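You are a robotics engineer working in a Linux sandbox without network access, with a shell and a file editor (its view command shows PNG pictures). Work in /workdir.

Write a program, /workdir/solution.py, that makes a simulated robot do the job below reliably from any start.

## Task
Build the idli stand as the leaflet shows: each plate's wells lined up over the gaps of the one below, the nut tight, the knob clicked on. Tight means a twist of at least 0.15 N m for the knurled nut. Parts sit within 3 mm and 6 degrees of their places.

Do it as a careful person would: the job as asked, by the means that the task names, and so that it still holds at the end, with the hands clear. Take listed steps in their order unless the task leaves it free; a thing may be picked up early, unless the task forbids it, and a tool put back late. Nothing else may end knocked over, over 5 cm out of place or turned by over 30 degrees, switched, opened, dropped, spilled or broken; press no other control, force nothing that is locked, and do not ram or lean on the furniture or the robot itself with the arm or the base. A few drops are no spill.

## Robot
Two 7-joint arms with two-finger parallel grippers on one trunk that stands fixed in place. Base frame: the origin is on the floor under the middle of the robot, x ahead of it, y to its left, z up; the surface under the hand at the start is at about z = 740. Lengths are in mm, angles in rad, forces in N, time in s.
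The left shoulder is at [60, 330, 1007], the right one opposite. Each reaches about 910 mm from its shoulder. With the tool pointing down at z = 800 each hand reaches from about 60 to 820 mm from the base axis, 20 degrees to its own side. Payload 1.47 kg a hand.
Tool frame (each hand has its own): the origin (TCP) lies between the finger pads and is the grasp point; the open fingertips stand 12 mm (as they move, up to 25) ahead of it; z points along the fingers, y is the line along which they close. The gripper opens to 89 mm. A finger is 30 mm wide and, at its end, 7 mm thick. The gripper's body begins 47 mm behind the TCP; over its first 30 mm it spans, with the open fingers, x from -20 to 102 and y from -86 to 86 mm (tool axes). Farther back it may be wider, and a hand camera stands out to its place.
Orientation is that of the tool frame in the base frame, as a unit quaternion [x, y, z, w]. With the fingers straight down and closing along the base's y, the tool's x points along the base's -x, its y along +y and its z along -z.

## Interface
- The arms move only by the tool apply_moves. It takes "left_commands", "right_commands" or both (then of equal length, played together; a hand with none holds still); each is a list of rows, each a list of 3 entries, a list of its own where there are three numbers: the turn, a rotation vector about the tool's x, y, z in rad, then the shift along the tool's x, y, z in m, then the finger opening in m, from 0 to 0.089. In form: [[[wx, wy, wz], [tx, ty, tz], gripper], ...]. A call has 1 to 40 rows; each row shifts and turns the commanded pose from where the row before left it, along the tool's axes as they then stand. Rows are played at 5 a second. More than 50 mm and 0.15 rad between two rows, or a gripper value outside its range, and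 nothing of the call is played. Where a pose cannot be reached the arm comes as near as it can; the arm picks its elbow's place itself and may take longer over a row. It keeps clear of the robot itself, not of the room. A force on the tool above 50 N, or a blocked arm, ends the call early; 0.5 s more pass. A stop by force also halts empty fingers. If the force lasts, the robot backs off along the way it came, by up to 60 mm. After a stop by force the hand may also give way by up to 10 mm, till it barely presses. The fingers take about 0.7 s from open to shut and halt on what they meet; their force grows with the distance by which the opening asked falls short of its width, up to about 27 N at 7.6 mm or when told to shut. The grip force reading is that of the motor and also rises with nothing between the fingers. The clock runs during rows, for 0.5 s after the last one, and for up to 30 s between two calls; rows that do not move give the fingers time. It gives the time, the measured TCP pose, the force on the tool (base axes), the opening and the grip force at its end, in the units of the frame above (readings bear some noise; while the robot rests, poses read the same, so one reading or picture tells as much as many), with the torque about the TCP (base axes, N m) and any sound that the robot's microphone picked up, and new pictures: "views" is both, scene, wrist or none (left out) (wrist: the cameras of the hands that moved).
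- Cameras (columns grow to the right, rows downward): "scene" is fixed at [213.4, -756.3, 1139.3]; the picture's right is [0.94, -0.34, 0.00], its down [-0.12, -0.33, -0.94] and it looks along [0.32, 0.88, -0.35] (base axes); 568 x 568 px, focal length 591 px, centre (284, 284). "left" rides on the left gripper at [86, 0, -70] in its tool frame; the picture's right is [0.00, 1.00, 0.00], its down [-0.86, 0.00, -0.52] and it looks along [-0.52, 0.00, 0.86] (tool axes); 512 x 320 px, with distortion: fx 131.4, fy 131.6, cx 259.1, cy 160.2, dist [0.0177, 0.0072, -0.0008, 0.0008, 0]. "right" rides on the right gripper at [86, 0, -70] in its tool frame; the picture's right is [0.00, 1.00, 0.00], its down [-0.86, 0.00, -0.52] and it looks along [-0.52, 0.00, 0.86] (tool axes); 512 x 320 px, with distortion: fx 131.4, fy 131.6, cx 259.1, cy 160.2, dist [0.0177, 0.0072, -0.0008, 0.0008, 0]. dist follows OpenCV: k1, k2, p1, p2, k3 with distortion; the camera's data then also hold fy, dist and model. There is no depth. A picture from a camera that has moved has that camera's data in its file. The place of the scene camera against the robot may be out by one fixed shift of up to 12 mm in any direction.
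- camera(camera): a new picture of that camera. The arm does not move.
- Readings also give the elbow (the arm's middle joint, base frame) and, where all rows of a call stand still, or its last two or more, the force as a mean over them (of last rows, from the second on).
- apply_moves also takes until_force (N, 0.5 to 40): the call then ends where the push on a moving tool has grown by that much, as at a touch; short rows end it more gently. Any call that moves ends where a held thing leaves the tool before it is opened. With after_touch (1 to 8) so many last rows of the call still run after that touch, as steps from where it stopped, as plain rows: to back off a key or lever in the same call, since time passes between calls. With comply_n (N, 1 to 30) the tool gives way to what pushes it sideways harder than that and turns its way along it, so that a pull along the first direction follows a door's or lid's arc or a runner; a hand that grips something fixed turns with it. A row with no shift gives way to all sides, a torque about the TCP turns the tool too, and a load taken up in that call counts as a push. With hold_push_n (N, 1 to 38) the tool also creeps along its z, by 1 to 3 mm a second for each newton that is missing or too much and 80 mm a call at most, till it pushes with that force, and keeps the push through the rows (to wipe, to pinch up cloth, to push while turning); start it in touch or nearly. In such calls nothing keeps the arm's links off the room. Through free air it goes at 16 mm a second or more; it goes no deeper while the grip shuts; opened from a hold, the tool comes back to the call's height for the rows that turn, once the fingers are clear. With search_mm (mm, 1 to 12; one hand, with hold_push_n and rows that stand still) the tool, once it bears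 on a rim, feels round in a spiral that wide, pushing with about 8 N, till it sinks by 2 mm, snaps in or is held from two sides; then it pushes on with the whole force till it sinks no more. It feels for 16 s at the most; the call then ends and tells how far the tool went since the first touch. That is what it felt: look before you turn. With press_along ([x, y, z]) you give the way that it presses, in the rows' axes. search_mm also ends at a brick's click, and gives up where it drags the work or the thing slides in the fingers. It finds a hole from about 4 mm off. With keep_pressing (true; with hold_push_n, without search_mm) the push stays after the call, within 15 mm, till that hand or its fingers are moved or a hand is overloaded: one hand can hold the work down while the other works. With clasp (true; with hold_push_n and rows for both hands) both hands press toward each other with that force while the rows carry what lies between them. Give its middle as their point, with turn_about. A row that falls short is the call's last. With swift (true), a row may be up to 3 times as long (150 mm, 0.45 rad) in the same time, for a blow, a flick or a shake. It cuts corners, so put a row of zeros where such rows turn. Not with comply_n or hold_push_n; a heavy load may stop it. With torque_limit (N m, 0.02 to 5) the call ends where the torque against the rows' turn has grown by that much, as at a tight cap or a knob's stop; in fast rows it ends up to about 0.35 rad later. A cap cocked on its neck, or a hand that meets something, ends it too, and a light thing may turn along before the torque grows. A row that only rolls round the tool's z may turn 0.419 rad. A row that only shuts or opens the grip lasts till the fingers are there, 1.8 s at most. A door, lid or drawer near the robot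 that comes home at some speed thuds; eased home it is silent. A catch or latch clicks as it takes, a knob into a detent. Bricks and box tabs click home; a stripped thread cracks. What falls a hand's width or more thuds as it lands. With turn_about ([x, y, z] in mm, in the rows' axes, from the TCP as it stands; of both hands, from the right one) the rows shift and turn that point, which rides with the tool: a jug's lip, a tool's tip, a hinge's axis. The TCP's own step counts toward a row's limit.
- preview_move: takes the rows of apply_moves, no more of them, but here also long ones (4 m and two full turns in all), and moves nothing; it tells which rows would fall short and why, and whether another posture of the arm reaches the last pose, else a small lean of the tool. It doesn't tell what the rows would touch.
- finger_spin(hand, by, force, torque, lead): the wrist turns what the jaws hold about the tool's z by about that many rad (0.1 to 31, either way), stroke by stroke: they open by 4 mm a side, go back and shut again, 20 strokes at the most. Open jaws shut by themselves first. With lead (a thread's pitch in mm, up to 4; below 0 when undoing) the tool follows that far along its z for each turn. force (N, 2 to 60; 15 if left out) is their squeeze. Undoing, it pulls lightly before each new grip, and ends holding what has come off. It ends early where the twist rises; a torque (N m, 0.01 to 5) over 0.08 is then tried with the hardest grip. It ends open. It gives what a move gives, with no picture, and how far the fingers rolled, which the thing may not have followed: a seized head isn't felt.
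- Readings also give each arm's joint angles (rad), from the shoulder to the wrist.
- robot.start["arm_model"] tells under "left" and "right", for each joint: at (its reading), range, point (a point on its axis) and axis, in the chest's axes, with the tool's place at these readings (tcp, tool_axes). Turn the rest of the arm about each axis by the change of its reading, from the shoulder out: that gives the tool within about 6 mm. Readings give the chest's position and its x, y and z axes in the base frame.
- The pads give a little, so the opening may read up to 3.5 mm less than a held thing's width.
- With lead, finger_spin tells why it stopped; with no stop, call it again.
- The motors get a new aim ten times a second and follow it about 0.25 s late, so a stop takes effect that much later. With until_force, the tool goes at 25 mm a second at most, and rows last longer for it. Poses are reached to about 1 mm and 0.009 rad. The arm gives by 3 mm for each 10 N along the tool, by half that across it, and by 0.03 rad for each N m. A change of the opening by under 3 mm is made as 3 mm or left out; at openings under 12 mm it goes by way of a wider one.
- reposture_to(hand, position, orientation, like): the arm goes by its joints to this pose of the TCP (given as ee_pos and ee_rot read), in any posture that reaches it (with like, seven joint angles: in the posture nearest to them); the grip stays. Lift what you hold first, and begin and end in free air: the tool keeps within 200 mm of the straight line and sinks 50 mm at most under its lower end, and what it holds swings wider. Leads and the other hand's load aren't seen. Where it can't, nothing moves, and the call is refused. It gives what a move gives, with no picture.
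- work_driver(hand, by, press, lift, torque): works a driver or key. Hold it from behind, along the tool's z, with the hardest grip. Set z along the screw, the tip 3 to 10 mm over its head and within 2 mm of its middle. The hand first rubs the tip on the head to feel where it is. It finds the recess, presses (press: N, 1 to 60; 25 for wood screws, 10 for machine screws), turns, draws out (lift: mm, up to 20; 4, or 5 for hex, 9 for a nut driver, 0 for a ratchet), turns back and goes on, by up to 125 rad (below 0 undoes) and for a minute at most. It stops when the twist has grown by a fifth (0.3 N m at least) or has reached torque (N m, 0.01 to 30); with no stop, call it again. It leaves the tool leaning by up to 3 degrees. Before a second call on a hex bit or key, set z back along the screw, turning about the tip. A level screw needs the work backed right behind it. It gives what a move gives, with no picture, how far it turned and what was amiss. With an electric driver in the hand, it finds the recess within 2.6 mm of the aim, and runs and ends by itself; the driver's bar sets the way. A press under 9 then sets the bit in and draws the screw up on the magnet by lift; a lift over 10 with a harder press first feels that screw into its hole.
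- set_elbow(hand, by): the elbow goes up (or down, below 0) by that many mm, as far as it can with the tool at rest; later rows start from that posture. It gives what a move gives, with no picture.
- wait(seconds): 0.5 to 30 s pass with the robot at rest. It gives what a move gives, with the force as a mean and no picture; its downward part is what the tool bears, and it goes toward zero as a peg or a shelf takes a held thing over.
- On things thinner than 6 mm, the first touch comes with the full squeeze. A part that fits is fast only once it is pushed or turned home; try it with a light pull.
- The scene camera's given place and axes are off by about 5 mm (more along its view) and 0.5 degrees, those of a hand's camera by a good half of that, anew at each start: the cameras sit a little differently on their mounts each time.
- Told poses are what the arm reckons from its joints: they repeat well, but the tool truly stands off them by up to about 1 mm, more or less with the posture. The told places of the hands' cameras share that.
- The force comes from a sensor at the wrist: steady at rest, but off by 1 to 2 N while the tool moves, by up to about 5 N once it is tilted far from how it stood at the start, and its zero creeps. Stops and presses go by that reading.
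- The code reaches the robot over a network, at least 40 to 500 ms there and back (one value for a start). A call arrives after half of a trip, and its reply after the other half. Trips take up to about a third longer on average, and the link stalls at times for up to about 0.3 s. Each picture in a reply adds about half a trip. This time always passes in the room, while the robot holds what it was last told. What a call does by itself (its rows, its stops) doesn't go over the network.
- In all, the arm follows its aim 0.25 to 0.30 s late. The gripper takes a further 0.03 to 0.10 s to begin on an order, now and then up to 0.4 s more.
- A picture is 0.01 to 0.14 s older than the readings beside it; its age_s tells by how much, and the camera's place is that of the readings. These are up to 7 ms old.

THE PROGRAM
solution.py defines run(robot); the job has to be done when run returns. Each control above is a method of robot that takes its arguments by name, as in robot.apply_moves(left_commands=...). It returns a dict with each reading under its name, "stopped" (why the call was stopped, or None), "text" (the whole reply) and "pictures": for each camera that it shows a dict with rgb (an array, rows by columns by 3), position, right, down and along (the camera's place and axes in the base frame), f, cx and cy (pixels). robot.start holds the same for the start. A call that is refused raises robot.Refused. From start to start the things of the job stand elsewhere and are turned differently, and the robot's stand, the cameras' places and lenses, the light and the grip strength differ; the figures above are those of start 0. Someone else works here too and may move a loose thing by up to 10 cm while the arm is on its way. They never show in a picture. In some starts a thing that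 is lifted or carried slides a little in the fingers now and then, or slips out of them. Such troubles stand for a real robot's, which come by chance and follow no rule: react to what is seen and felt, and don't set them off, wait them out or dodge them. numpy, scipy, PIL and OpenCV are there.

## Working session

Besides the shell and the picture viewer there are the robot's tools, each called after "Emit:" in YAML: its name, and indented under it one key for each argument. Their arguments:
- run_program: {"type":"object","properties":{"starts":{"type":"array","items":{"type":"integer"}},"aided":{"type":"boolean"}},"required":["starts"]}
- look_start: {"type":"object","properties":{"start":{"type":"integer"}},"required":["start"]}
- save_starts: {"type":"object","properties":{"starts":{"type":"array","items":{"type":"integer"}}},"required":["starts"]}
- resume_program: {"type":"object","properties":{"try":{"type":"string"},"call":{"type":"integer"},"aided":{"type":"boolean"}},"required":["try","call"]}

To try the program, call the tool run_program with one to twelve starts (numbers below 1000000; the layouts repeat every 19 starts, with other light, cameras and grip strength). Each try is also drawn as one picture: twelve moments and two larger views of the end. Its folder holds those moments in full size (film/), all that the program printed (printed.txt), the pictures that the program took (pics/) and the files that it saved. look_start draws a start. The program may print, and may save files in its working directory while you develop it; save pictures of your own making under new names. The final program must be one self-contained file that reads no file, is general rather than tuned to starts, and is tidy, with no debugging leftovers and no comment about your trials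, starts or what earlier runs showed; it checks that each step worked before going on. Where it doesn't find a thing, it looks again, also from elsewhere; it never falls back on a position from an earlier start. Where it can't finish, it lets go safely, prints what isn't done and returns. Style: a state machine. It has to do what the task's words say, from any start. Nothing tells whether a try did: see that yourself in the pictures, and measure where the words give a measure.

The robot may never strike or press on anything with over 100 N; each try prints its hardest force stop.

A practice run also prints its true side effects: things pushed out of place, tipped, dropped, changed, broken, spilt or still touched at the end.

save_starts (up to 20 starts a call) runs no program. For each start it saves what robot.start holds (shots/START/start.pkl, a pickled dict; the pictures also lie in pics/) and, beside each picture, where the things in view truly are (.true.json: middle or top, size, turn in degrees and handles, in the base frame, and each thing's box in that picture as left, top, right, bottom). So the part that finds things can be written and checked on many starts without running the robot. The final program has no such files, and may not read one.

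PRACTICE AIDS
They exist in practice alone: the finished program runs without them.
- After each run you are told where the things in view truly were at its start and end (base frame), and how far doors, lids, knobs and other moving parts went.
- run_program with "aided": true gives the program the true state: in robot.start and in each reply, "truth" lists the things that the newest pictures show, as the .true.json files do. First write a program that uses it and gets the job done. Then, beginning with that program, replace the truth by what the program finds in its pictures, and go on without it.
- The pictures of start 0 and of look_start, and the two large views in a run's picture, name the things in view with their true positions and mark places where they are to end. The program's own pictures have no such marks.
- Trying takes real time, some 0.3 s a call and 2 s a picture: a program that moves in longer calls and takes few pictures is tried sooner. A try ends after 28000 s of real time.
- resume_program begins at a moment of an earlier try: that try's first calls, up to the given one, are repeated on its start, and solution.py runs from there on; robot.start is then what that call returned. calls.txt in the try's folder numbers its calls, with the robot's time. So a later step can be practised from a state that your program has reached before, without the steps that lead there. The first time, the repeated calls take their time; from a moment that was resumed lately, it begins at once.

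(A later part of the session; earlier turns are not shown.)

```bash
cd /workdir/dev; cat m5_job.py m6_run.py d_log.py d_run.py
```

```text
# --------------------------------------------------------------------------------------- job

# Where each hand looks down from: x, y from the table's middle to its own side, turn of its facing, lean.
TABLE_MIDDLE_Y = 85.0
STATIONS = (((550, 190, 25, -15), (550, 390, 35, -20), (400, 300, 35, -25)),
            ((480, 110, 30, -20), (640, 330, 25, -15), (450, 470, 35, -25), (330, 220, 35, -25)),
            ((600, 250, 25, -10), (560, 500, 35, -15), (400, 130, 30, -25), (330, 400, 35, -25)))

# Where the rod is felt for, along the hand's facing and across it; the camera is least sure along it.
PROBES = sorted(((along, across) for along in np.arange(-4, 5) * 1.3 for across in (-1.3, 0, 1.3)
                 if abs(along) < 3 or not across), key=lambda probe: np.hypot(probe[0], 1.6 * probe[1]))

THREAD_PITCH = 1.25
TIGHT = 0.22                # N m; the nut is turned till the wrist feels this, well over what is asked
SURE = 0.42                 # the least share of an outline that a picture must show
MOST_TROUBLES = 8           # for one part


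class State(Enum):
    SURVEY = auto()
    CHOOSE = auto()
    APPROACH = auto()
    GRASP = auto()
    CARRY = auto()
    THREAD = auto()
    SEAT = auto()
    REGRIP = auto()
    CLICK = auto()
    RELEASE = auto()
    SCREW = auto()
    TIGHTEN = auto()
    SET_DOWN = auto()
    RECOVER = auto()
    FINISH = auto()


class Job:
    """The state machine.  Each state is a method that does one step, checks it and names the next state."""

    def __init__(self, robot):
        self.robot, self.world = robot, World()
        self.arms = [Arm(robot, side) for side in SIDES]
        self.planner = Planner(self.world, self.arms)
        self.pick = self.hold = self.seat_pose = self.failed = None
        self.on_rod = False         # whether the part in the hand may be on the rod
        self.surveys = self.troubles = self.misses = 0

    def run(self):
        state = State.SURVEY
        while state is not State.FINISH:
            try:
                state = getattr(self, state.name.lower())()
            except (Trouble, self.robot.Refused) as trouble:
                print(f"{state.name.lower()}: {trouble}")
                self.troubles, self.failed = self.troubles + 1, state
                state = State.RECOVER if self.troubles < MOST_TROUBLES else State.FINISH
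        self.finish()

    def again(self, state, most, trouble):
        """Goes back to a state for another try, unless there have been too many."""
        self.misses += 1
        if self.misses > most:
            raise Trouble(trouble)
        return state

    @property
    def kind(self):
        return self.pick.part.kind

    @property
    def held(self):
        """The pose of the part in the hand."""
        return self.arm.pose @ self.hold

    def load(self, arm):
        """Balls round what an arm holds, in its tool's axes."""
        if arm is not self.arm or self.hold is None:
            return np.zeros((0, 4))
        points = apply(self.hold, ring(self.kind.radius - 10, (self.kind.length - self.kind.hang) / 2, 14))
        return np.column_stack([points, np.full(len(points), 18 if self.kind is KNOB else 12)])

    # ---- moves that several states share

    def rise(self, arm):
        """Takes a hand out from among the things, up to travelling height."""
        if arm.aim[2, 3] < ROD_TOP + 50 and not len(self.load(arm)):
            arm.move(arm.aim @ shift(0, 0, -40), stride=12)
        stand = self.world.stand
        if stand is not None and np.linalg.norm((arm.aim - stand)[:2, 3]) < 110 and arm.aim[2, 3] < ROD_TOP + 75:
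            arm.move(moved(arm.aim, (ROD_TOP + 80 - arm.aim[2, 3]) * UP))
        if arm.aim[2, 3] < ROD_TOP + 75:
            arm.move(entry_above(arm.aim, arm.model.shoulder))

    def travel(self, arm, q):
        self.rise(arm)
        for route in self.planner.routes(arm, q, self.load(arm)):
            try:
                for posture in route:
                    arm.reposture(posture)
                return
            except self.robot.Refused:
                continue
        raise Trouble(f"the {arm.side} arm finds no free way")

    def park(self, arm):
        if not arm.parked:
            out = SIDES[arm.side]
            postures = arm.model.postures(shift(380, out * 480, 1050) @ hand_pose(out * 30 * DEG, 0), 3)
            self.travel(arm, min(postures, key=lambda q: arm.model.strain(q) + 0.1 * np.abs(q - arm.joints).max()))
            arm.parked = True

    def take_turn(self, arm, q):
        """Parks the other arm and brings this one to a posture."""
        for other in self.arms:
            if other is not arm:
                self.park(other)
        self.arm = arm
        self.travel(arm, q)

    def check_hold(self, view):
        """Makes sure that the part is still in the fingers, and learns how it lies there."""
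        if not self.arm.holds(self.kind):
            raise Trouble(f"the {self.kind.name} has left the fingers")
        pose, _ = measure_held(self.kind, view.tool @ self.hold, view)
        self.hold = np.linalg.inv(view.tool) @ pose

    def tool_for(self, position, yaw=None):
        """The tool's pose that holds the part level at a position."""
        frame = levelled(self.arm.aim @ self.hold)
        if yaw is not None:
            frame = turn("z", wrap(yaw - yaw_of(frame), WELL_PITCH)) @ frame
        return placed(frame, position) @ np.linalg.inv(self.hold)

    def wanted_yaw(self):
        """For a plate, the yaw that puts its wells over the gaps of the one below."""
        return yaw_of(self.world.stand) + WELL_PITCH / 2 if self.kind is PLATE and self.world.stack else None

    def feel_down(self, z, force, stride):
        """Lowers the held part's origin toward a height; tells whether something stopped it."""
        drop = self.held[2, 3] - z
        touched = drop > 0 and self.arm.feel(moved(self.arm.aim, -drop * UP), force, stride)
        if not self.arm.holds(self.kind):
            raise Trouble(f"the {self.kind.name} has left the fingers")
        return touched

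    # ---- states

    def survey(self):
        """Looks over the table with both hands, from other places each time."""
        views = []
        for arm in self.arms:
            own = [arm.view()] if self.surveys == 0 and arm.reply is self.robot.start else []
            for x, y, facing, lean in STATIONS[self.surveys % len(STATIONS)]:
                out = SIDES[arm.side]
                position = np.array([x, TABLE_MIDDLE_Y + out * y, TRAVEL_Z])
                tool = hand_pose(bearing(position - arm.model.shoulder) + out * facing * DEG, lean * DEG)
                postures = arm.model.postures(placed(tool, position), 4)
                if postures:
                    self.take_turn(arm, min(postures, key=lambda q: np.abs(q - arm.joints).max()))
                    own.append(arm.look())
            if arm.mount is MOUNT:
                arm.mount = calibrate(own)
            for view in own:
                view.pose = view.tool @ arm.mount
            views += own
        self.surveys += 1
        self.world.update(views)
        if self.world.stand is None or self.world.leaflet is None and self.surveys < len(STATIONS):
            raise Trouble("the stand or the leaflet is not to be seen")
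        return State.CHOOSE

    def choose(self):
        """Settles on the next part, the arm and the grasp."""
        stack = self.world.stack
        if NUT in stack and not self.world.nut_tight:
            return State.SCREW
        if len(stack) == len(STEPS):
            return State.FINISH
        pick = self.planner.choose(STEPS[len(stack)], self.arm)
        if pick is None:
            raise Trouble(f"no {STEPS[len(stack)].name} is in sight and in reach")
        self.pick = pick
        return State.APPROACH

    def approach(self):
        """Comes down over the part and measures it in three pictures."""
        pick = self.pick
        arm, part = pick.arm, pick.part
        self.take_turn(arm, pick.entry)
        arm.gap = part.kind.width + PLAY
        first, second, _ = looks_before(pick.grasp, pick.skew)
        views = [arm.look(entry_above(first, arm.model.shoulder), first), arm.look(second)]
        for last in (False, True):
            pose, shown = measure_part(part, views)
            if shown.mean() < SURE or shown[-1] < min(SURE, shown[0] - 0.15):
                part.doubt += 0.3
                raise Trouble(f"the {part.kind.name} is not where it was seen")
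            frame = pick.grasp @ pick.hold
            if part.kind is PLATE:
                frame = pose @ turn("z", np.rint(bearing(pose[:3, :3].T @ frame[:3, 0]) / WELL_PITCH) * WELL_PITCH)
            else:
                axis = pose[:3, 2] * (np.sign(pose[:3, 2] @ frame[:3, 2]) if part.kind in (SPACER, NUT) else 1)
                frame = swing(frame[:3, 2], axis) @ frame
                frame = placed(frame, Part(part.kind, pose).middle - axis * part.kind.length / 2)
            part.pose, part.measured = pose, True
            grasp = frame @ np.linalg.inv(pick.hold)
            distance, angle = apart(grasp, pick.grasp)
            if distance > 20 or angle > 12 * DEG or self.planner.grasp_cost(part, grasp, pick.skew) > pick.cost + 0.5:
                return self.again(State.CHOOSE, 4, f"the {part.kind.name} lies awkwardly")
            pick.grasp = grasp
            if not last:
                views.append(arm.look(looks_before(grasp, pick.skew)[2]))
        return State.GRASP

    def grasp(self):
        """Feels its way down, shuts the fingers and lifts the part."""
        arm, part, grasp = self.arm, self.pick.part, self.pick.grasp
        frame = grasp @ self.pick.hold
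        if arm.feel(moved(grasp, 6 * UP), 4, 3.5) or arm.feel(grasp, 3, 1.5):
            if arm.pose[2, 3] > grasp[2, 3] + 3:
                part.blocked.append(facing_of(grasp))
                arm.move(moved(grasp, 30 * UP), stride=8)
                return self.again(State.CHOOSE, 4, f"something is in the way of the {part.kind.name}")
            arm.move(moved(arm.aim, UP))
        arm.grip(0)
        if not arm.holds(part.kind):
            raise Trouble(f"the fingers missed the {part.kind.name}")
        seen = np.linalg.inv(arm.pose) @ frame
        squared = swing(seen[:3, 2], unit(seen[:3, 2] * [1, 0, 1])) @ seen
        self.hold = placed(squared, seen[:3, 3] * [1, 0, 1])
        self.world.parts.remove(part)
        if part.kind.hang and tilt_of(part.pose) < 2.5 * DEG:
            self.world.spots.append(np.append(part.middle[:2], part.lowest))
        arm.move(moved(arm.aim, 10 * UP), stride=4)
        self.check_hold(arm.look(moved(arm.aim, 45 * UP), stride=15))
        self.misses = 0
        return State.CARRY if self.pick.goal.on_rod else State.SET_DOWN

    def bring_over(self, goal):
        """Carries the part to the start of its way down to a goal; gives that way."""
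        arm = self.arm
        self.rise(arm)
        placings = self.planner.placings(arm, self.pick.part, self.pick.grasp @ self.hold, self.hold, goal, {})
        if not placings:
            raise Trouble(f"the {self.kind.name} cannot be brought to its place as it is held")
        _, q, tool = min(placings, key=lambda placing: placing[0] + 0.08 * np.abs(placing[1] - arm.joints).max())
        self.travel(arm, q)
        return goal.way_down(tool, arm.model.shoulder)

    def carry(self):
        """Brings the part over the stand, and measures the rod and the hold in two pictures."""
        arm, world = self.arm, self.world
        way = self.bring_over(self.planner.rod_goal(self.kind))
        views = [arm.look(pose) for pose in way[1:3]]
        self.check_hold(views[-1])
        for view in views:
            outline = [ring(self.kind.radius + 1.5, z, 24) for z in (-self.kind.hang * (self.kind is HOOD), self.kind.length)]
            view.hide(apply(view.tool @ self.hold, np.vstack(outline + [ring(self.kind.radius - 12, -self.kind.hang, 24)])))
        stand, shown = world.measure_stand(world.stand, views, 3)
        if shown < SURE:
            raise Trouble("the stand is not where it was seen")
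        world.stand = stand
        return State.THREAD

    def thread(self):
        """Feels for the rod's tip with the bore, by light touches."""
        arm = self.arm
        ahead, side = heading(facing_of(arm.aim)), sideways(arm.aim)
        seen = self.world.stand[:3, 3] + ROD_TOP * UP
        untried, tried = [(arm.rod_offset + along) * ahead + across * side for along, across in PROBES], []
        arm.move(self.tool_for(seen + max(self.held[2, 3] - ROD_TOP, 20) * UP, self.wanted_yaw()))
        while untried and len(tried) < (len(PROBES) if self.misses else 9):
            offset = untried.pop(0)
            if any(np.linalg.norm(offset - old) < 0.6 for old in tried):
                continue
            tried.append(offset)
            self.seat_pose = self.tool_for(seen + offset + (self.world.rest_z(self.kind) - ROD_TOP) * UP, self.wanted_yaw())
            self.on_rod = True
            above = arm.home_in(moved(self.seat_pose, (ROD_TOP + 4 - self.world.rest_z(self.kind)) * UP))
            free = arm.read("wrist_force")
            touched = arm.feel(moved(above, -11 * UP), 2.2, 0.6)
            if not arm.holds(self.kind):
                raise Trouble(f"the {self.kind.name} has left the fingers")
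            if not touched or self.held[2, 3] < ROD_TOP - 5:
                arm.rod_offset = np.clip((arm.rod_offset + offset @ ahead) / 2, -1.8, 0.8)
                return State.SEAT
            push = (arm.read("wrist_force") - free) * [1, 1, 0]
            if np.linalg.norm(push) > 0.6:
                untried.insert(0, (self.held[:3, 3] - seen) * [1, 1, 0] + 1.1 * unit(push))
            arm.move(moved(arm.aim, 5 * UP), stride=3)
        self.on_rod = False
        arm.move(moved(arm.aim, 15 * UP))
        return self.again(State.CARRY, 1, f"the {self.kind.name} does not find the rod")

    def seat(self):
        """Lowers the part along the rod till it rests, and checks its height and its turn."""
        arm, rest = self.arm, self.world.rest_z(self.kind)
        for _ in range(8):
            free = arm.read("wrist_force")
            stages = ((max(ROD_TOP - 36, rest + 6), 1.5), (rest + 6, 4.0), (rest - 5, 0.8))
            touched = any(self.feel_down(z, 3.5, stride) for z, stride in stages)
            push = (arm.read("wrist_force") - free) * [1, 1, 0]
            if self.kind.hang:
                self.check_hold(arm.look())
            wanted = self.wanted_yaw()
            turned = wanted is not None and abs(wrap(wanted - yaw_of(self.held), WELL_PITCH)) > 2.5 * DEG
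            if touched and abs(self.held[2, 3] - rest) < 2.8 and not turned:
                self.seat_pose = arm.aim
                return State.CLICK if self.kind is KNOB else State.RELEASE
            arm.move(self.tool_for(self.held[:3, 3] + 3 * UP + 0.7 * unit(push) * (np.linalg.norm(push) > 0.6), wanted), stride=2)
        raise Trouble(f"the {self.kind.name} does not go down to its seat")

    def regrip(self):
        """Takes hold of a part that should lie on the rod."""
        arm = self.arm
        arm.grip(self.kind.width + PLAY)
        arm.move(moved(self.seat_pose, max(arm.aim[2, 3] - self.seat_pose[2, 3], 8) * UP), stride=10)
        arm.feel(self.seat_pose, 3, 3)
        arm.grip(0)
        if not arm.holds(self.kind):
            self.on_rod = False
            raise Trouble(f"the {self.kind.name} is not on the rod")
        self.hold = self.pick.hold
        if self.kind is PLATE:
            self.hold = np.linalg.inv(arm.pose) @ best_yaw(self.held, [arm.look()])
        arm.move(moved(arm.aim, 3 * UP), stride=2)
        return State.SEAT

    def click(self):
        """Presses the knob home; where it is not heard to snap, tries it with a light pull."""
        arm = self.arm
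        rest = arm.aim
        for force in (18, 26):
            arm.feel(moved(rest, -1.6 * force * UP), force, 1.2)
            heard = "snap" in str(arm.reply.get("heard"))
            arm.play(arm.steps([rest], 4))
            if not arm.holds(KNOB):
                raise Trouble("the knob has left the fingers")
            if heard or arm.feel(moved(rest, 9 * UP), 4, 0.8):
                return State.RELEASE
            self.feel_down(KNOB_REST_Z - 3, 3, 0.8)
        raise Trouble("the knob does not click on")

    def release(self):
        """Lets go, backs off and checks the stack in a picture."""
        arm, world, wanted, rest = self.arm, self.world, self.wanted_yaw(), self.world.rest_z(self.kind)
        guess = turn("z", yaw_of(self.held) if self.kind is PLATE else yaw_of(world.stand))
        guess[:2, 3] = self.held[:2, 3]
        arm.grip(self.kind.width + PLAY)
        self.hold, self.on_rod, world.stand = None, False, guess
        world.stack.append(self.kind)
        view = arm.look(arm.aim @ shift(0, 0, -12), arm.aim @ shift(0, 0, -60), stride=12)
        stand, shown = world.measure_stand(guess, [view], 1.5)
        if self.kind is PLATE and shown > SURE:
            if wanted is not None and abs(wrap(yaw_of(stand) - wanted, WELL_PITCH)) > 4 * DEG:
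                world.stack.pop()
                world.stand, self.on_rod = placed(turn("z", wanted - WELL_PITCH / 2), guess[:3, 3]), True
                raise Trouble("the plate has turned out of line")
            world.stand = placed(stand, guess[:3, 3])
        self.troubles = self.misses = 0
        own = support(self.kind.shape, stand @ shift(0, 0, rest), [view])
        self.robot.say('     own %.0f'%(100*own[0]))
        if shown < SURE - 0.1:
            raise Trouble("the stack does not look as it should")
        return State.CHOOSE

    def screw(self):
        """Takes the nut from straight above and runs it down the thread."""
        world = self.world
        reach = finger_reach(NUT.width)
        options = []
        for arm in self.arms:
            for facing in FACINGS:
                tool = placed(hand_pose(facing, 0), world.stand[:3, 3] + (THREAD_START_Z + 3 + reach) * UP)
                path = [moved(tool, 70 * UP), tool]
                cost = crowding(self.planner.room(path, NUT.width + PLAY, []), 20) + 0.1 * (arm is not self.arm)
                options += [(cost + extra + 0.05 * abs(q[6]), arm, q, tool) for extra, q in self.planner.postures(arm, path)]
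        if not options:
            raise Trouble("no arm reaches the nut from above")
        _, arm, q, tool = min(options, key=lambda option: option[0])
        self.take_turn(arm, q)
        arm.gap = NUT.width + PLAY
        stand, shown = world.measure_stand(world.stand, [arm.look(), arm.look(moved(tool, 35 * UP))], 3)
        if shown < SURE - 0.1:
            raise Trouble("the stand is not where it was seen")
        tool, world.stand = moved(tool, stand[:3, 3] - world.stand[:3, 3]), stand
        if arm.feel(arm.home_in(moved(tool, 16 * UP)) @ shift(0, 0, 16), 4, 2.5):
            raise Trouble("something is in the way of the nut")
        for _ in range(5):
            arm.spin(by=15, force=15, torque=0.18, lead=THREAD_PITCH)
            if arm.reply["stopped"] or arm.pose[2, 3] - reach < world.seat_z - NUT.length + 0.5:
                return State.TIGHTEN
        raise Trouble("the nut does not come down")

    def tighten(self):
        """Turns the nut on in small steps, pressing down so that the stand does not turn with it."""
        arm, world = self.arm, self.world
        height = world.seat_z - NUT.length + 3 + finger_reach(NUT.width)
        start = placed(arm.aim, np.append(arm.aim[:2, 3], height))
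        start = start @ turn("z", min(1.4 - arm.model.roll * arm.joints[6], 0))
        for push in (2, 4, 6, 8, 8):
            arm.move(start)
            free = arm.read("moment")[2]
            arm.grip(0)
            if not arm.holds(NUT):
                raise Trouble("the fingers missed the nut")
            for angle in np.arange(1, 10) * 0.12:
                turned = start @ turn("z", angle)
                if not arm.play([turned @ shift(0, 0, push)] * 4):
                    break
                world.nut_tight = arm.read("moment")[2] - free > TIGHT
                if world.nut_tight:
                    break
            arm.play([turned])
            arm.grip(NUT.width + PLAY)
            if world.nut_tight:
                self.troubles = 0
                return State.CHOOSE
        raise Trouble("the nut does not get tight")

    def set_down(self):
        """Puts the part in the hand on a free spot, from where it can be taken better."""
        arm, part, world = self.arm, self.pick.part, self.world
        goals = self.planner.spot_goals(part) if self.pick.goal.on_rod else [self.pick.goal]
        goals.append(Goal(part.kind, np.append(part.middle[:2], part.lowest), FACINGS, False))
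        frame = self.pick.grasp @ self.hold
        way = self.bring_over(next((goal for goal in goals
                                    if self.planner.placings(arm, part, frame, self.hold, goal, {})), goals[-1]))
        arm.move(*way[1:-1], stride=20)
        arm.feel(moved(way[-1], -12 * UP), 2.5, 1.5)
        world.parts.append(Part(part.kind, self.held))
        self.hold = None
        arm.grip(part.kind.width + PLAY)
        return State.CHOOSE

    def recover(self):
        """After a trouble: finds a part on the rod again, or frees the hand and looks anew."""
        arm = self.arm
        self.misses = 0
        holding = self.hold is not None and arm.holds(self.kind)
        if self.on_rod and not holding:
            return State.REGRIP
        if holding:
            if self.on_rod:
                arm.move(moved(arm.aim, max(ROD_TOP + 20 - self.held[2, 3], 0) * UP), stride=4)
                self.on_rod = False
            return State.SET_DOWN
        if self.failed in (State.APPROACH, State.GRASP):
            self.pick.part.blocked.append(facing_of(self.pick.grasp))
        self.hold = None
        if arm.gap == 0:
            arm.grip(max(arm.opening, SPACER.width) + PLAY)
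        return State.SURVEY

    def finish(self):
        """Lets go, takes the hands away and tells what is not done."""
        holding = self.hold is not None and self.arm.holds(self.kind)
        for step in ([self.set_down] if holding and not self.on_rod else []) + [self.let_go] + [
                lambda arm=arm: self.park(arm) for arm in sorted(self.arms, key=lambda arm: arm is not self.arm)]:
            try:
                step()
            except (Trouble, self.robot.Refused) as trouble:
                print(f"finish: {trouble}")
        missing = [f"{kind.name} (step {n})" for n, kind in enumerate(STEPS, 1) if n > len(self.world.stack)]
        if NUT in self.world.stack and not self.world.nut_tight:
            missing.insert(0, "tightening the nut")
        print("Not done: " + ", ".join(missing) if missing else "The idli stand is built.")

    def let_go(self):
        self.hold = None
        if self.arm.gap == 0:
            self.arm.grip(min(self.arm.opening + PLAY, 89))


def run(robot):
    Job(robot).run()

import pickle, time
class Spy:
    """dev only: logs replies"""
    def __init__(self, robot):
        self._r=robot; self.start=robot.start; self.Refused=robot.Refused; self.log=[]; self.tag='start'; self.n=0; self.truth=robot.start.get('truth'); self.extra={}; self.out=open('trace.txt','w')
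        self.note('start',{},robot.start)
    def say(self,s): self.out.write(s+'\n'); self.out.flush()
    def note(self,name,kw,r):
        e={k:v for k,v in r.items() if k not in('pictures','truth')}
        e.update(call=self.n,name=name,tag=self.tag,kw={k:(v if 'commands' not in k else len(v)) for k,v in kw.items()},extra=dict(self.extra))
        if getattr(self,'__dict__').get('job') and self.job.hold is not None: e['hold']=self.job.hold.copy()
        if r.get('pictures'):
            e['truth']=r.get('truth')
            e['pictures']={c:{**p,'rgb':cv2.imencode('.png',p['rgb'],[cv2.IMWRITE_PNG_COMPRESSION,1])[1]} for c,p in r['pictures'].items()}
        if r.get('truth'): self.truth=r['truth']
        self.log.append(e)
    def __getattr__(self,name):
        f=getattr(self._r,name)
        def g(**kw):
            self.n+=1; r=f(**kw); self.note(name,kw,r); return r
        return g
    def save(self): pickle.dump(self.log,open('log.pkl','wb'))

def _wrap_all():
    import functools
    g=globals()
    for st in State:
        name=st.name.lower(); f=getattr(Job,name)
        def w(self,f=f,name=name):
            r=self.robot; r.tag=name; r.job=self; r.extra=dict(step=len(self.world.stack),kind=self.pick.part.kind.name if self.pick else None)
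            t0=time.process_time(); out=f(self); a=self.arm; x=''
            if name=='choose' and out is State.APPROACH: p=self.pick; x='%s %s %s cost %.2f %s'%(p.part.kind.name,p.arm.side,p.part.middle,p.cost,'' if p.goal.on_rod else 'STAGE')
            if name=='survey': x=str(self.world.stand[:2,3])+' '+' '.join('%s(%.0f,%.0f)'%(p.kind.name[0],*p.middle[:2]) for p in self.world.parts)
            if name in('grasp',): x='open %.1f'%a.opening
            if name in('thread','seat','click'): x='%s %s'%(self.held[:3,3],a.reply.get('heard') or '')
            if name in('screw','tighten'): x='%s %s'%(a.pose[:3,3],a.reply['stopped'])
            r.say('[%d t%.0f c%d cpu%.0f] %s %s'%(len(self.world.stack),a.reply['clock'],r.n,time.process_time()-t0,name,x)); return out
        setattr(Job,name,w)
    def rec(name,f,fmt):
        def w(*a):
            out=f(*a); SPY.say('     %s %s'%(name,fmt(a,out))); SPY.log[-1].setdefault('fits',[]).append((name,a[0].pose.copy() if name=='part' else a[1].copy(),out)); return out
        return w
    g['measure_part']=rec('part',measure_part,lambda a,o:'%s tilt %.0f %s'%(o[0][:3,3],tilt_of(o[0])/DEG,(o[1]*100).round()))
    g['measure_held']=rec('held',measure_held,lambda a,o:'%s %.1f deg %s'%((np.linalg.inv(a[1])@o[0])[:3,3],apart(a[1],o[0])[1]/DEG,(o[1]*100).round()))
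    World.measure_stand=rec('stand',World.measure_stand,lambda a,o:'%s yaw %.1f %.0f'%(o[0][:2,3],yaw_of(o[0])/DEG,o[1]*100))
    feel=Arm.feel
    def f2(self,goal,force,stride):
        f0=self.read('wrist_force'); out=feel(self,goal,force,stride); j=SPY.job
        if SPY.tag in('thread','seat','click') or out: SPY.say('     feel %s %s dF %s'%(out,(j.held if j.hold is not None else self.pose)[:3,3],self.read('wrist_force')-f0))
        return out
    Arm.feel=f2
def run(robot):
    global SPY
    np.set_printoptions(precision=1,suppress=True,linewidth=190)
    SPY=robot=Spy(robot); _wrap_all(); job=Job(robot)
    globals()['print']=lambda s:(SPY.say('!! '+s),s[0].isupper() and __import__('builtins').print(s[:40]))
    try: job.run()
    except Exception:
        import traceback; print(traceback.format_exc()[-90:]); SPY.say(traceback.format_exc())
    SPY.log[0]['mounts']={a.side:a.mount for a in job.arms}; robot.save()
```

```bash
cd /workdir/dev; cat m3_view.py m3_fit.py m3_shape.py m3_find.py
```

```text
# ---------------------------------------------------------------------------------- pictures

MOUNT = shift(86, 0, -69.5) @ turn("y", -31.15 * DEG) @ turn("z", np.pi / 2)

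# Edges of the open gripper as its camera sees them: two ends in the tool's axes, for the side y > 0.
GRIPPER_EDGES = np.array([
    [(-14.6, 44.4, 6.0), (-14.6, 44.4, -20.0)],
    [(10.0, 44.5, 12.1), (-10.0, 44.5, 12.1)],
    [(14.9, 51.5, -2.0), (14.9, 51.5, 9.0)],
    [(14.4, 46.8, 11.9), (14.4, 49.0, 11.9)],
    [(7.3, 67.4, -35.9), (7.6, 74.1, -43.1)],
    [(24.2, 1.3, -45.6), (23.9, 18.0, -45.5)]])


def gripper_solids(opening):
    """The corners of convex pieces that hold the gripper."""
    side, tip = opening / 2, finger_reach(opening)
    finger = [(x, y, z) for x in (-16, 16) for y, z in
              ((side - 1, tip + 1), (side + 8, tip + 1), (side - 1, tip - 42), (side + 11, tip - 42))]
    link = [(x, y, z) for x in (-16, 20) for y, z in
            ((side, tip - 40), (side + 28, tip - 44), (side + 34, tip - 70), (50, -85), (10, -70))]
    body = [(x, y, z) for x in (0, 26) for y, z in ((0, -45), (45, -45), (45, -75), (0, -75))]
    return [np.multiply(corners, (1, sign, 1)) for corners in (finger, link, body) for sign in (1, -1)]


class View:
    """One picture of a hand camera, and where it was taken from."""

    def __init__(self, picture, tool, mount, opening):
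        self.tool, self.pose = tool, tool @ mount
        self.rgb = cv2.GaussianBlur(picture["rgb"].astype(np.float32), (0, 0), 0.6)
        self.focal = np.array([picture["f"], picture["fy"]])
        self.centre = np.array([picture["cx"], picture["cy"]])
        self.distortion = picture["dist"]
        self.open = np.ones(self.rgb.shape[:2], np.float32)
        for corners in gripper_solids(opening):
            self.hide(apply(tool, corners))

    @property
    def eye(self):
        return self.pose[:3, 3]

    def project(self, points):
        local = (points - self.eye) @ self.pose[:3, :3]
        x, y = np.moveaxis(np.clip(local[..., :2] / np.maximum(local[..., 2:], 1e-3), -4, 4), -1, 0)
        k1, k2, p1, p2, k3 = self.distortion
        r2 = x * x + y * y
        gain = 1 + r2 * (k1 + r2 * (k2 + r2 * k3))
        return self.centre + self.focal * np.stack([x * gain + 2 * p1 * x * y + p2 * (r2 + 2 * x * x),
                                                    y * gain + 2 * p2 * x * y + p1 * (r2 + 2 * y * y)], -1)

    def hide(self, corners):
        """Marks the pixels that a convex solid covers as of no use."""
        ahead = corners[(corners - self.eye) @ self.pose[:3, 2] > 1]
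        if len(ahead) > 2:
            pixels = np.round(self.project(ahead).clip(-2000, 2000)).astype(np.int32)
            cv2.fillConvexPoly(self.open, cv2.convexHull(pixels), 0)


def sample(image, pixels):
    """The values of an image at a grid of pixels; zero outside it."""
    return cv2.remap(image, pixels.astype(np.float32), None, cv2.INTER_LINEAR, borderMode=cv2.BORDER_CONSTANT)


# ------------------------------------------------------------------------- fitting outlines

OPPONENT = np.array([[0.33, 0.33, 0.33], [0.9, -0.9, 0.0], [0.0, -0.7, 0.7]], np.float32).T
PIXEL_STEP = 0.5


class Edges:
    """The edges that a picture shows across an outline, within some pixels of it."""

    def __init__(self, view, pose, outline, reach):
        points, tangents = outline(apply(np.linalg.inv(pose), [view.eye])[0])
        pixels = view.project(apply(pose, points))
        along = unit(view.project(apply(pose, points + 0.1 * tangents)) - pixels)
        normal = along[:, ::-1] * [1, -1]
        self.offsets = np.arange(-reach, reach + 0.01, PIXEL_STEP)
        line = pixels[:, None] + np.arange(-reach - 1, reach + 1.01, PIXEL_STEP)[:, None] * normal[:, None]
        colour = sum(sample(view.rgb, line + step * along[:, None]) for step in (-0.8, 0, 0.8)) / 3
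        slope = np.linalg.norm((colour[:, 2:] - colour[:, :-2]) @ OPPONENT, axis=2)
        slope /= colour.mean((1, 2))[:, None] + 25
        before, here, after = slope[:, :-2], slope[:, 1:-1], slope[:, 2:]
        in_sight = ndimage.minimum_filter1d(sample(view.open, line), 5)[:, 2:-2] > 0.99
        peaks = in_sight & (here > before) & (here >= after)
        seen = in_sight[:, len(self.offsets) // 2]
        moves = np.array([view.project(apply(pose @ twist(step), points)) - pixels for step in 1e-3 * np.eye(6)])
        self.strength = (peaks * here ** 2 / (here ** 2 + 0.05 ** 2))[seen]
        self.weight = (peaks * np.sqrt(here))[seen]
        self.places = (self.offsets + PIXEL_STEP * (after - before) / np.maximum(4 * here - 2 * before - 2 * after, 1e-6))[seen]
        self.jacobian = 1e3 * (moves * normal).sum(2).T[seen]
        self.pixels, self.normal = pixels[seen], normal[seen]

    def nearest(self, tolerance):
        """For each point of the outline, the offset of its edge and how far that can be trusted."""
        closeness = np.exp(-0.5 * np.clip(self.places / tolerance, -9, 9) ** 2)
        best = np.arange(len(closeness)), (closeness * self.strength * self.weight).argmax(1)
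        trust = (closeness * self.strength)[best]
        return self.places[best] * (trust > 0), trust


def support(outline, pose, views, tolerance=1.0):
    """For each view, the share of an outline that lies on edges."""
    edges = [Edges(view, pose, outline, 3) for view in views]
    return np.array([e.nearest(tolerance)[1].sum() / (len(e.jacobian) + 3) for e in edges])


def likeliest_step(edges, spread):
    """The change of pose that puts an outline on the most edges, by narrowing random draws."""
    table = ndimage.gaussian_filter1d(np.vstack([e.strength for e in edges]), 0.9 / PIXEL_STEP, mode="constant")
    table = np.pad(table, ((0, 0), (1, 1)))
    jacobian = np.vstack([e.jacobian for e in edges]) / PIXEL_STEP
    dice, rows = np.random.default_rng(0), np.arange(len(table))
    best = np.zeros((1, 6))
    for scale in (1, 0.4, 0.2, 0.1):
        steps = np.vstack([best, best[dice.integers(len(best), size=1500)] + scale * spread * dice.normal(size=(1500, 6))])
        columns = np.clip(np.rint(steps @ jacobian.T).astype(int) + table.shape[1] // 2, 0, table.shape[1] - 1)
        score = table[rows, columns].mean(1) - 0.0008 * ((steps / np.maximum(spread, 1e-9)) ** 2).sum(1)
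        best = steps[np.argsort(-score)[:40]]
    return best[0]


def fit(outline, pose, views, spread):
    """The pose near a guess at which an outline lies on edges, and for each view the share that does.

    spread tells how far the guess may be out along and about its own axes."""
    spread, total = np.asarray(spread, float), np.zeros(6)
    for scale, reach in ((1, 14), (0.35, 6)):
        edges = [Edges(view, pose, outline, reach) for view in views]
        if sum(len(e.jacobian) for e in edges) < 10:
            return pose, np.zeros(len(views))
        step = likeliest_step(edges, scale * spread)
        pose, total = pose @ twist(step), total + step
    for tolerance in (1.2, 1.0, 0.8, 0.8):
        edges = [Edges(view, pose, outline, 3) for view in views]
        offset, trust = map(np.concatenate, zip(*[e.nearest(tolerance) for e in edges]))
        jacobian = np.vstack([e.jacobian for e in edges]) * spread
        weighted = jacobian.T * trust / 0.7 ** 2
        step = spread * np.linalg.solve(weighted @ jacobian + np.eye(6), weighted @ offset - total / np.maximum(spread, 1e-9))
        pose, total = pose @ twist(step), total + step
    return pose, support(outline, pose, views)


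def segments(ends, spacing):
    """Points along straight edges, and their directions."""
    pieces = [np.linspace(a, b, int(np.linalg.norm(b - a) / spacing) + 2) for a, b in ends]
    return np.vstack(pieces), np.vstack([np.tile(unit(p[-1] - p[0]), (len(p), 1)) for p in pieces])


def calibrate(views):
    """A camera's true seat on the gripper, from the edges of the open fingers in its pictures."""
    views = [copy(view) for view in views]
    for view in views:
        view.pose, view.open = MOUNT, np.pad(np.ones_like(view.open)[2:-2, 2:-2], 2)
    edges = segments(apply(np.linalg.inv(MOUNT), np.vstack([GRIPPER_EDGES, GRIPPER_EDGES * [1, -1, 1]])), 1.0)
    seen_at, _ = fit(lambda eye: edges, MOUNT, views, [1.8, 1.8, 3.6, 0.004, 0.004, 0.004])
    return MOUNT @ np.linalg.inv(seen_at) @ MOUNT


# ------------------------------------------------------------------------------------- parts

@dataclass(frozen=True)
class Shape:
    """A solid round the z axis, as far as it makes edges in a picture."""
    cylinders: tuple = ()       # (radius, bottom, top)
    circles: tuple = ()         # (distance from the axis, direction, z, radius) of holes and wells
    beads: tuple = ()           # (radius, z, half the thickness) of rolled rims

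    def __add__(self, other):
        return Shape(self.cylinders + other.cylinders, self.circles + other.circles, self.beads + other.beads)

    def raised(self, height):
        return Shape(tuple((radius, bottom + height, top + height) for radius, bottom, top in self.cylinders),
                     tuple((far, way, z + height, radius) for far, way, z, radius in self.circles),
                     tuple((radius, z + height, half) for radius, z, half in self.beads))

    def hides(self, points, eye):
        rays = eye - points
        nearest = -(points[:, :2] * rays[:, :2]).sum(1) / np.maximum((rays[:, :2] ** 2).sum(1), 1e-9)
        hidden = np.zeros(len(points), bool)
        for radius, bottom, top in self.cylinders:
            faces = np.array([[bottom + 0.1], [top - 0.1]])
            enter, leave = np.sort(np.clip((faces - points[:, 2]) / (rays[:, 2] + 1e-9), 0, 1), 0)
            passing = points + np.clip(nearest, enter, leave)[:, None] * rays
            hidden |= (leave > enter) & (np.hypot(passing[:, 0], passing[:, 1]) < radius - 0.05)
        return hidden

    def __call__(self, eye):
        """Points of the edges that an eye sees, and their directions."""
        spacing = max(np.linalg.norm(eye) / 100, 1.0)

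        def circle(radius, z):
            points = ring(radius, z, int(np.clip(5 * radius / spacing, 8, 120)))
            return points, unit(np.cross(UP, points))

        pieces = []
        for radius, bottom, top in self.cylinders:
            pieces += [circle(radius, z) for z in ((top,) if top - bottom < 1 else (bottom, top))]
            if top - bottom > 4:
                spread = np.arccos(radius / max(np.hypot(*eye[:2]), radius))
                sides = turn("z", np.arctan2(eye[1], eye[0]) + np.array([spread, -spread]))
                pieces.append(segments(apply(sides, [(radius, 0, bottom + 1.5), (radius, 0, top - 1.5)]), spacing))
        for distance, direction, z, radius in self.circles:
            points, tangents = circle(radius, z)
            pieces.append((points + distance * heading(direction), tangents))
        for radius, z, half in self.beads:
            points, tangents = circle(radius, z)
            pieces.append((points + half * np.sign(eye[2] - z) * unit(np.cross(tangents, eye - points)), tangents))
        points, tangents = map(np.vstack, zip(*pieces))
        seen = ~self.hides(points, eye)
        return points[seen], tangents[seen]


@dataclass(frozen=True)
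class Kind:
    """The measures of one sort of part."""
    name: str
    radius: float       # of its widest outline
    width: float        # where the fingers take it
    length: float       # of the bore
    hang: float         # how far it reaches below the bore
    grip_z: float       # where the fingertips end
    shape: Shape


WELL_PITCH = 120 * DEG
WELLS = Shape(circles=tuple((40.3, k * WELL_PITCH, 1.25, 25.5) for k in range(3)))
STEAM_HOLES = Shape(circles=tuple((far, (k + 0.5) * WELL_PITCH + aside * DEG, 1.25, 2.4) for k in range(3)
                                  for far, aside in ((41.8, 0), (55.3, 8.3), (55.3, -8.3))))
PLAIN_PLATE = Shape(((10.1, 1.25, 11.0),), ((0, 0, 11.0, 4.4),), ((69.8, 0.9, 1.0),))
FOOT = Shape(((FOOT_RADIUS, TABLE_Z + 3.5, TABLE_Z + 4), (10.0, BOSS_Z - 10, BOSS_Z)))

PLATE = Kind("plate", 71.0, 20.0, 11.0, 9.0, 3.0, PLAIN_PLATE + WELLS + STEAM_HOLES)
HOOD = Kind("hood", 71.0, 20.0, 11.0, 9.0, 4.0, Shape(((70.6, -8.5, -8.0), (10.2, 2.0, 10.7)), ((0, 0, 10.7, 4.2),)))
SPACER = Kind("spacer", 10.0, 20.0, 13.0, 0.0, 2.0, Shape(((9.85, 0.2, 12.8),), ((0, 0, 12.8, 4.4), (0, 0, 0.2, 4.4))))
NUT = Kind("nut", 14.0, 28.0, 12.0, 0.0, 2.5, Shape(((13.8, 0.3, 11.7),), ((0, 0, 11.7, 3.9), (0, 0, 0.3, 3.9))))
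KNOB = Kind("knob", 17.0, 34.0, 31.0, 0.0, 15.0, Shape(((9.3, 0.0, 17.0), (16.5, 17.0, 28.5))))
STEPS = (PLATE, SPACER) * 5 + (HOOD, NUT, KNOB)
THREAD_START_Z = ROD_TOP - 20           # where the nut rests before it is turned
KNOB_REST_Z = ROD_TOP - 10.6            # where the knob rests before it is pressed


@dataclass(eq=False)
class Part:
    kind: Kind
    pose: np.ndarray
    measured: bool = False                          # from close by
    doubt: float = 0.0                              # that it is what it seemed from above
    blocked: list = field(default_factory=list)     # facings in which taking it failed

    @property
    def middle(self):
        return apply(self.pose, [[0, 0, self.kind.length / 2]])[0]

    @property
    def lowest(self):
        rims = [ring(40, -self.kind.hang, 16)] if self.kind.hang else [
            ring(radius, z, 16) for radius, *ends in self.kind.shape.cylinders for z in ends]
        return apply(self.pose, np.vstack(rims))[:, 2].min()

    def pillars(self):
        """Upright cylinders (x, y, radius, top) that hold the part."""
        kind, (x, y, z), slope = self.kind, self.middle, np.sin(tilt_of(self.pose))
        if kind.hang:
            return [(x, y, kind.radius + 1, z + kind.radius * slope), (x, y, 12, z + kind.length / 2 + 2)]
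        return [(x, y, kind.radius + 1 + 2 * slope, z + kind.length / 2 + 1 + 5 * slope)]


# ---------------------------------------------------------------------------- finding things

CELL = 2.5
MAP_X, MAP_Y = np.arange(200, 970, CELL), np.arange(-500, 760, CELL)


class Ground:
    """Maps of what lies at one height, fused from pictures taken from above.

    Colours are judged against the table's own green, which takes out each camera's cast."""

    def __init__(self, views, z):
        self.points = np.stack(np.meshgrid(MAP_X, MAP_Y, [z], indexing="ij"), -1)[:, :, 0]
        total, weights = 0.0, 1e-6
        for view in views:
            pixels = view.project(self.points)
            seen = sample(view.open, pixels) > 0.99
            if seen.sum() < 1000:
                continue
            red, green, blue = np.moveaxis(np.log(sample(view.rgb, pixels) + 12), -1, 0)
            tints = np.stack([red - green, blue - green, (red + green + blue) / 3], -1)
            shown = tints[seen]
            table = np.median(shown[shown[:, 0] <= np.percentile(shown[:, 0], 20)], 0)
            red, blue, light = np.moveaxis(tints - table, -1, 0)
            grey = 0.6 * red + 0.8 * blue
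            layers = np.clip([(grey - 0.03) / 0.07 * (red < 0.4), (-grey - 0.1) / 0.15, (-light - 0.3) / 0.4,
                              (red - blue - 0.3) / 0.1 * (np.abs(grey) < 0.14), (red - 0.38) / 0.1 * (grey > 0)], 0, 1)
            rays = np.moveaxis(self.points - view.eye, -1, 0)
            weight = seen * (300 / np.linalg.norm(rays, axis=0)) ** 6
            total, weights = total + weight * np.vstack([layers, rays / rays[2]]), weights + weight
        self.seen = np.pad((weights > 1e-3)[3:-3, 3:-3], 3).astype(np.float32)
        self.steel, self.brass, self.dark, wood, self.cloth, *self.sight = (total / weights).astype(np.float32)
        self.floor = np.where(self.mean(wood, 0, 8) > 0.45, BOARD_Z, TABLE_Z)

    def mean(self, layer, inner, outer, share=0.6):
        """A layer's mean over a ring round each cell; it fades where less than a share of that was seen."""
        cells = np.arange(-int(outer / CELL), int(outer / CELL) + 1)
        distance = CELL * np.hypot(cells[:, None], cells)
        kernel = ((distance >= inner) & (distance <= outer)).astype(np.float32)
        return (cv2.filter2D(layer * self.seen, -1, kernel)
                / np.maximum(cv2.filter2D(self.seen, -1, kernel), share * kernel.sum()))

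    def blobs(self, score, least, apart):
        """The places where a score peaks, the best first."""
        score, found = cv2.GaussianBlur(score, (0, 0), 0.8), []
        while score.max() > least:
            found.append(self.points[np.unravel_index(score.argmax(), score.shape)])
            score[np.linalg.norm(self.points - found[-1], axis=-1) < apart] = 0
        return found

    def discs(self, radius, least=0.4):
        return self.blobs(self.mean(self.steel, radius - 10, radius) - self.mean(self.steel, radius, radius + 10)
                          - (1 - self.mean(self.steel, 0, radius - 10)), least, radius)

    def at(self, layer, points):
        cells = (np.asarray(points)[..., :2] - [MAP_X[0], MAP_Y[0]]) / CELL
        return ndimage.map_coordinates(layer, np.moveaxis(cells, -1, 0), order=0, mode="nearest")

    def standing(self, kind, place):
        """A small part that shows at a place of the map, upright on the table or on a board."""
        floor = np.median(self.at(self.floor, place + ring(kind.radius + 10, 0, 15)))
        sight = np.array([self.at(layer, [place])[0] for layer in self.sight])
        middle = place + sight * (floor + 0.65 * kind.length - place[2])
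        return Part(kind, shift(*middle[:2], floor))


def find_leaflet(views):
    """The frame at the middle of the leaflet's lower edge, x to its back; None if not seen."""
    ground, best = Ground(views, TABLE_Z + 3), (0.7, None)
    along = np.arange(-LEAFLET_WIDTH / 2, LEAFLET_WIDTH / 2, 2 * CELL)
    for yaw in np.arange(-20, 21) * DEG:
        kernel = np.zeros((101, 191), np.float32)
        for back, sign in ((6, 1), (12, 1), (-6, -1), (-12, -1)):
            cells = np.rint((back * heading(yaw) + along[:, None] * heading(yaw + np.pi / 2)) / CELL).astype(int)
            kernel[cells[:, 0] + 50, cells[:, 1] + 95] += sign / (2 * len(along))
        score = cv2.filter2D(ground.steel, -1, kernel, borderType=cv2.BORDER_REPLICATE)
        if score.max() > best[0]:
            best = score.max(), shift(*ground.points[np.unravel_index(score.argmax(), score.shape)]) @ turn("z", yaw)
    return best[1]


def near_views(views, point):
    """The three views that show a point best."""
    def worth(view):
        pixels = view.project(point + ring(25, 0, 8))
        return sample(view.open, pixels[None]).mean() / np.linalg.norm(view.eye - point) ** 2
    return sorted(views, key=worth)[-3:]


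def best_yaw(pose, views, height=0.0):
    """A plate's frame, turned so that its wells lie on the most edges."""
    outline = (WELLS + STEAM_HOLES).raised(height)
    return max(pose @ turn("z", np.arange(0, WELL_PITCH, 4 * DEG)),
               key=lambda turned: support(outline, turned, views, 1.5).mean())


def measure_disc(place, views):
    """The plate or the hood at a place."""
    views = near_views(views, place)
    rim, _ = fit(PLAIN_PLATE, shift(*place), views, [3, 3, 2, 0.07, 0.07, 0])
    plate, _ = fit(PLATE.shape, best_yaw(rim, views), views, [2, 2, 1, 0.03, 0.03, 0.04])
    if support(WELLS, plate, views).max() > 0.45:
        return Part(PLATE, plate)
    return Part(HOOD, fit(HOOD.shape, shift(*place), views, [3, 3, 2, 0.05, 0.05, 0])[0])


def find_parts(ground, views, wanted):
    """The loose parts in pictures from above."""
    parts = [measure_disc(place, views) for place in ground.discs(PLATE.radius)]
    spacers = ground.mean(ground.brass, 0, 8) - ground.mean(ground.brass, 15, 22)
    parts += [ground.standing(SPACER, place) for place in ground.blobs(spacers, 0.15, 18)]
    steel = ground.steel.copy()
    for part in parts:
        steel[np.linalg.norm((ground.points - part.middle)[..., :2], axis=-1) < part.kind.radius + 4] = 0
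    bare = ground.mean(1 - np.maximum(steel, 2 * ground.cloth), 24, 32, 0.9)
    score = ground.mean(steel, 0, 12) - 2.5 * (1 - bare)
    places = ground.blobs(score, 0.35, 32)[:5] if KNOB in wanted else []
    darkness = [ground.at(ground.dark, place + ring(7, 0, 12)).mean() for place in places]
    black = np.clip(sum(darkness[:2]) / 2, 0.12, 0.45) if NUT in wanted else -1
    for place, dark in zip(places, darkness):
        parts.append(ground.standing(KNOB if dark > black else NUT, place))
        parts[-1].doubt = 2 * max(0.0, 0.7 - ground.at(score, [place])[0])
    return parts


def about_middle(kind, rotation):
    return shift(0, 0, kind.length / 2) @ rotation @ shift(0, 0, -kind.length / 2)


def measure_part(part, views):
    """A part's pose from close pictures, and the share of its outline that each of them shows."""
    kind = part.kind
    if kind.hang:
        pose, _ = fit(kind.shape, part.pose, views, [3, 3, 4, 0.05, 0.05, 0.03 * (kind is PLATE)])
        return fit(kind.shape, pose, views, [1.5, 1.5, 2, 0.03, 0.03, 0.02 * (kind is PLATE)])
    if part.measured:
        return fit(kind.shape, part.pose, views, [2, 2, 2, *[0.05 * (tilt_of(part.pose) > 0)] * 2, 0])
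    upright, _ = fit(kind.shape, levelled(part.pose), views, [5, 5, 4, 0, 0, 0])
    fits = [fit(kind.shape, upright, views, [2, 2, 2, 0, 0, 0])]
    for tilt, count in ((16, 6), (40, 8), (65, 10), (90, 12)):
        for way in np.arange(count) * 2 * np.pi / count:
            tipped = upright @ about_middle(kind, turn("z", way) @ turn("y", tilt * DEG))
            fits.append(fit(kind.shape, tipped, views, [2, 2, 2, 0.12, 0.12, 0]))
    pose, shown = max(fits, key=lambda found: found[1].mean())
    return (pose, shown) if tilt_of(pose) > 8 * DEG and shown.mean() > fits[0][1].mean() + 0.03 else fits[0]


def measure_held(kind, expected, view):
    """Where a part lies in the fingers, and the share of its outline that the picture shows there.

    The camera sees a small part from the side, so it tells no more than its height."""
    if not kind.hang:
        return fit(kind.shape, expected, [view], [0, 0, 2, 0, 0, 0])
    spin = 0.05 * (kind is PLATE)
    closing = expected[:3, :3].T @ view.tool[:3, 1]
    steady = fit(kind.shape, expected, [view], [0, 0, 0.7, 0, 0, spin])
    spread = [3, 3, 3, 0.06, 0.06, spin] if kind is PLATE else [3, 0.3, 3, 0.005, 0.06, 0]
    slid = max((fit(kind.shape, expected @ about_middle(kind, twist(np.r_[0, 0, 0, angle * closing])), [view], spread)
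                for angle in np.arange(-16, 17, 8) * DEG), key=lambda found: found[1][0])
    return slid if slid[1][0] > steady[1][0] + 0.12 else steady
```

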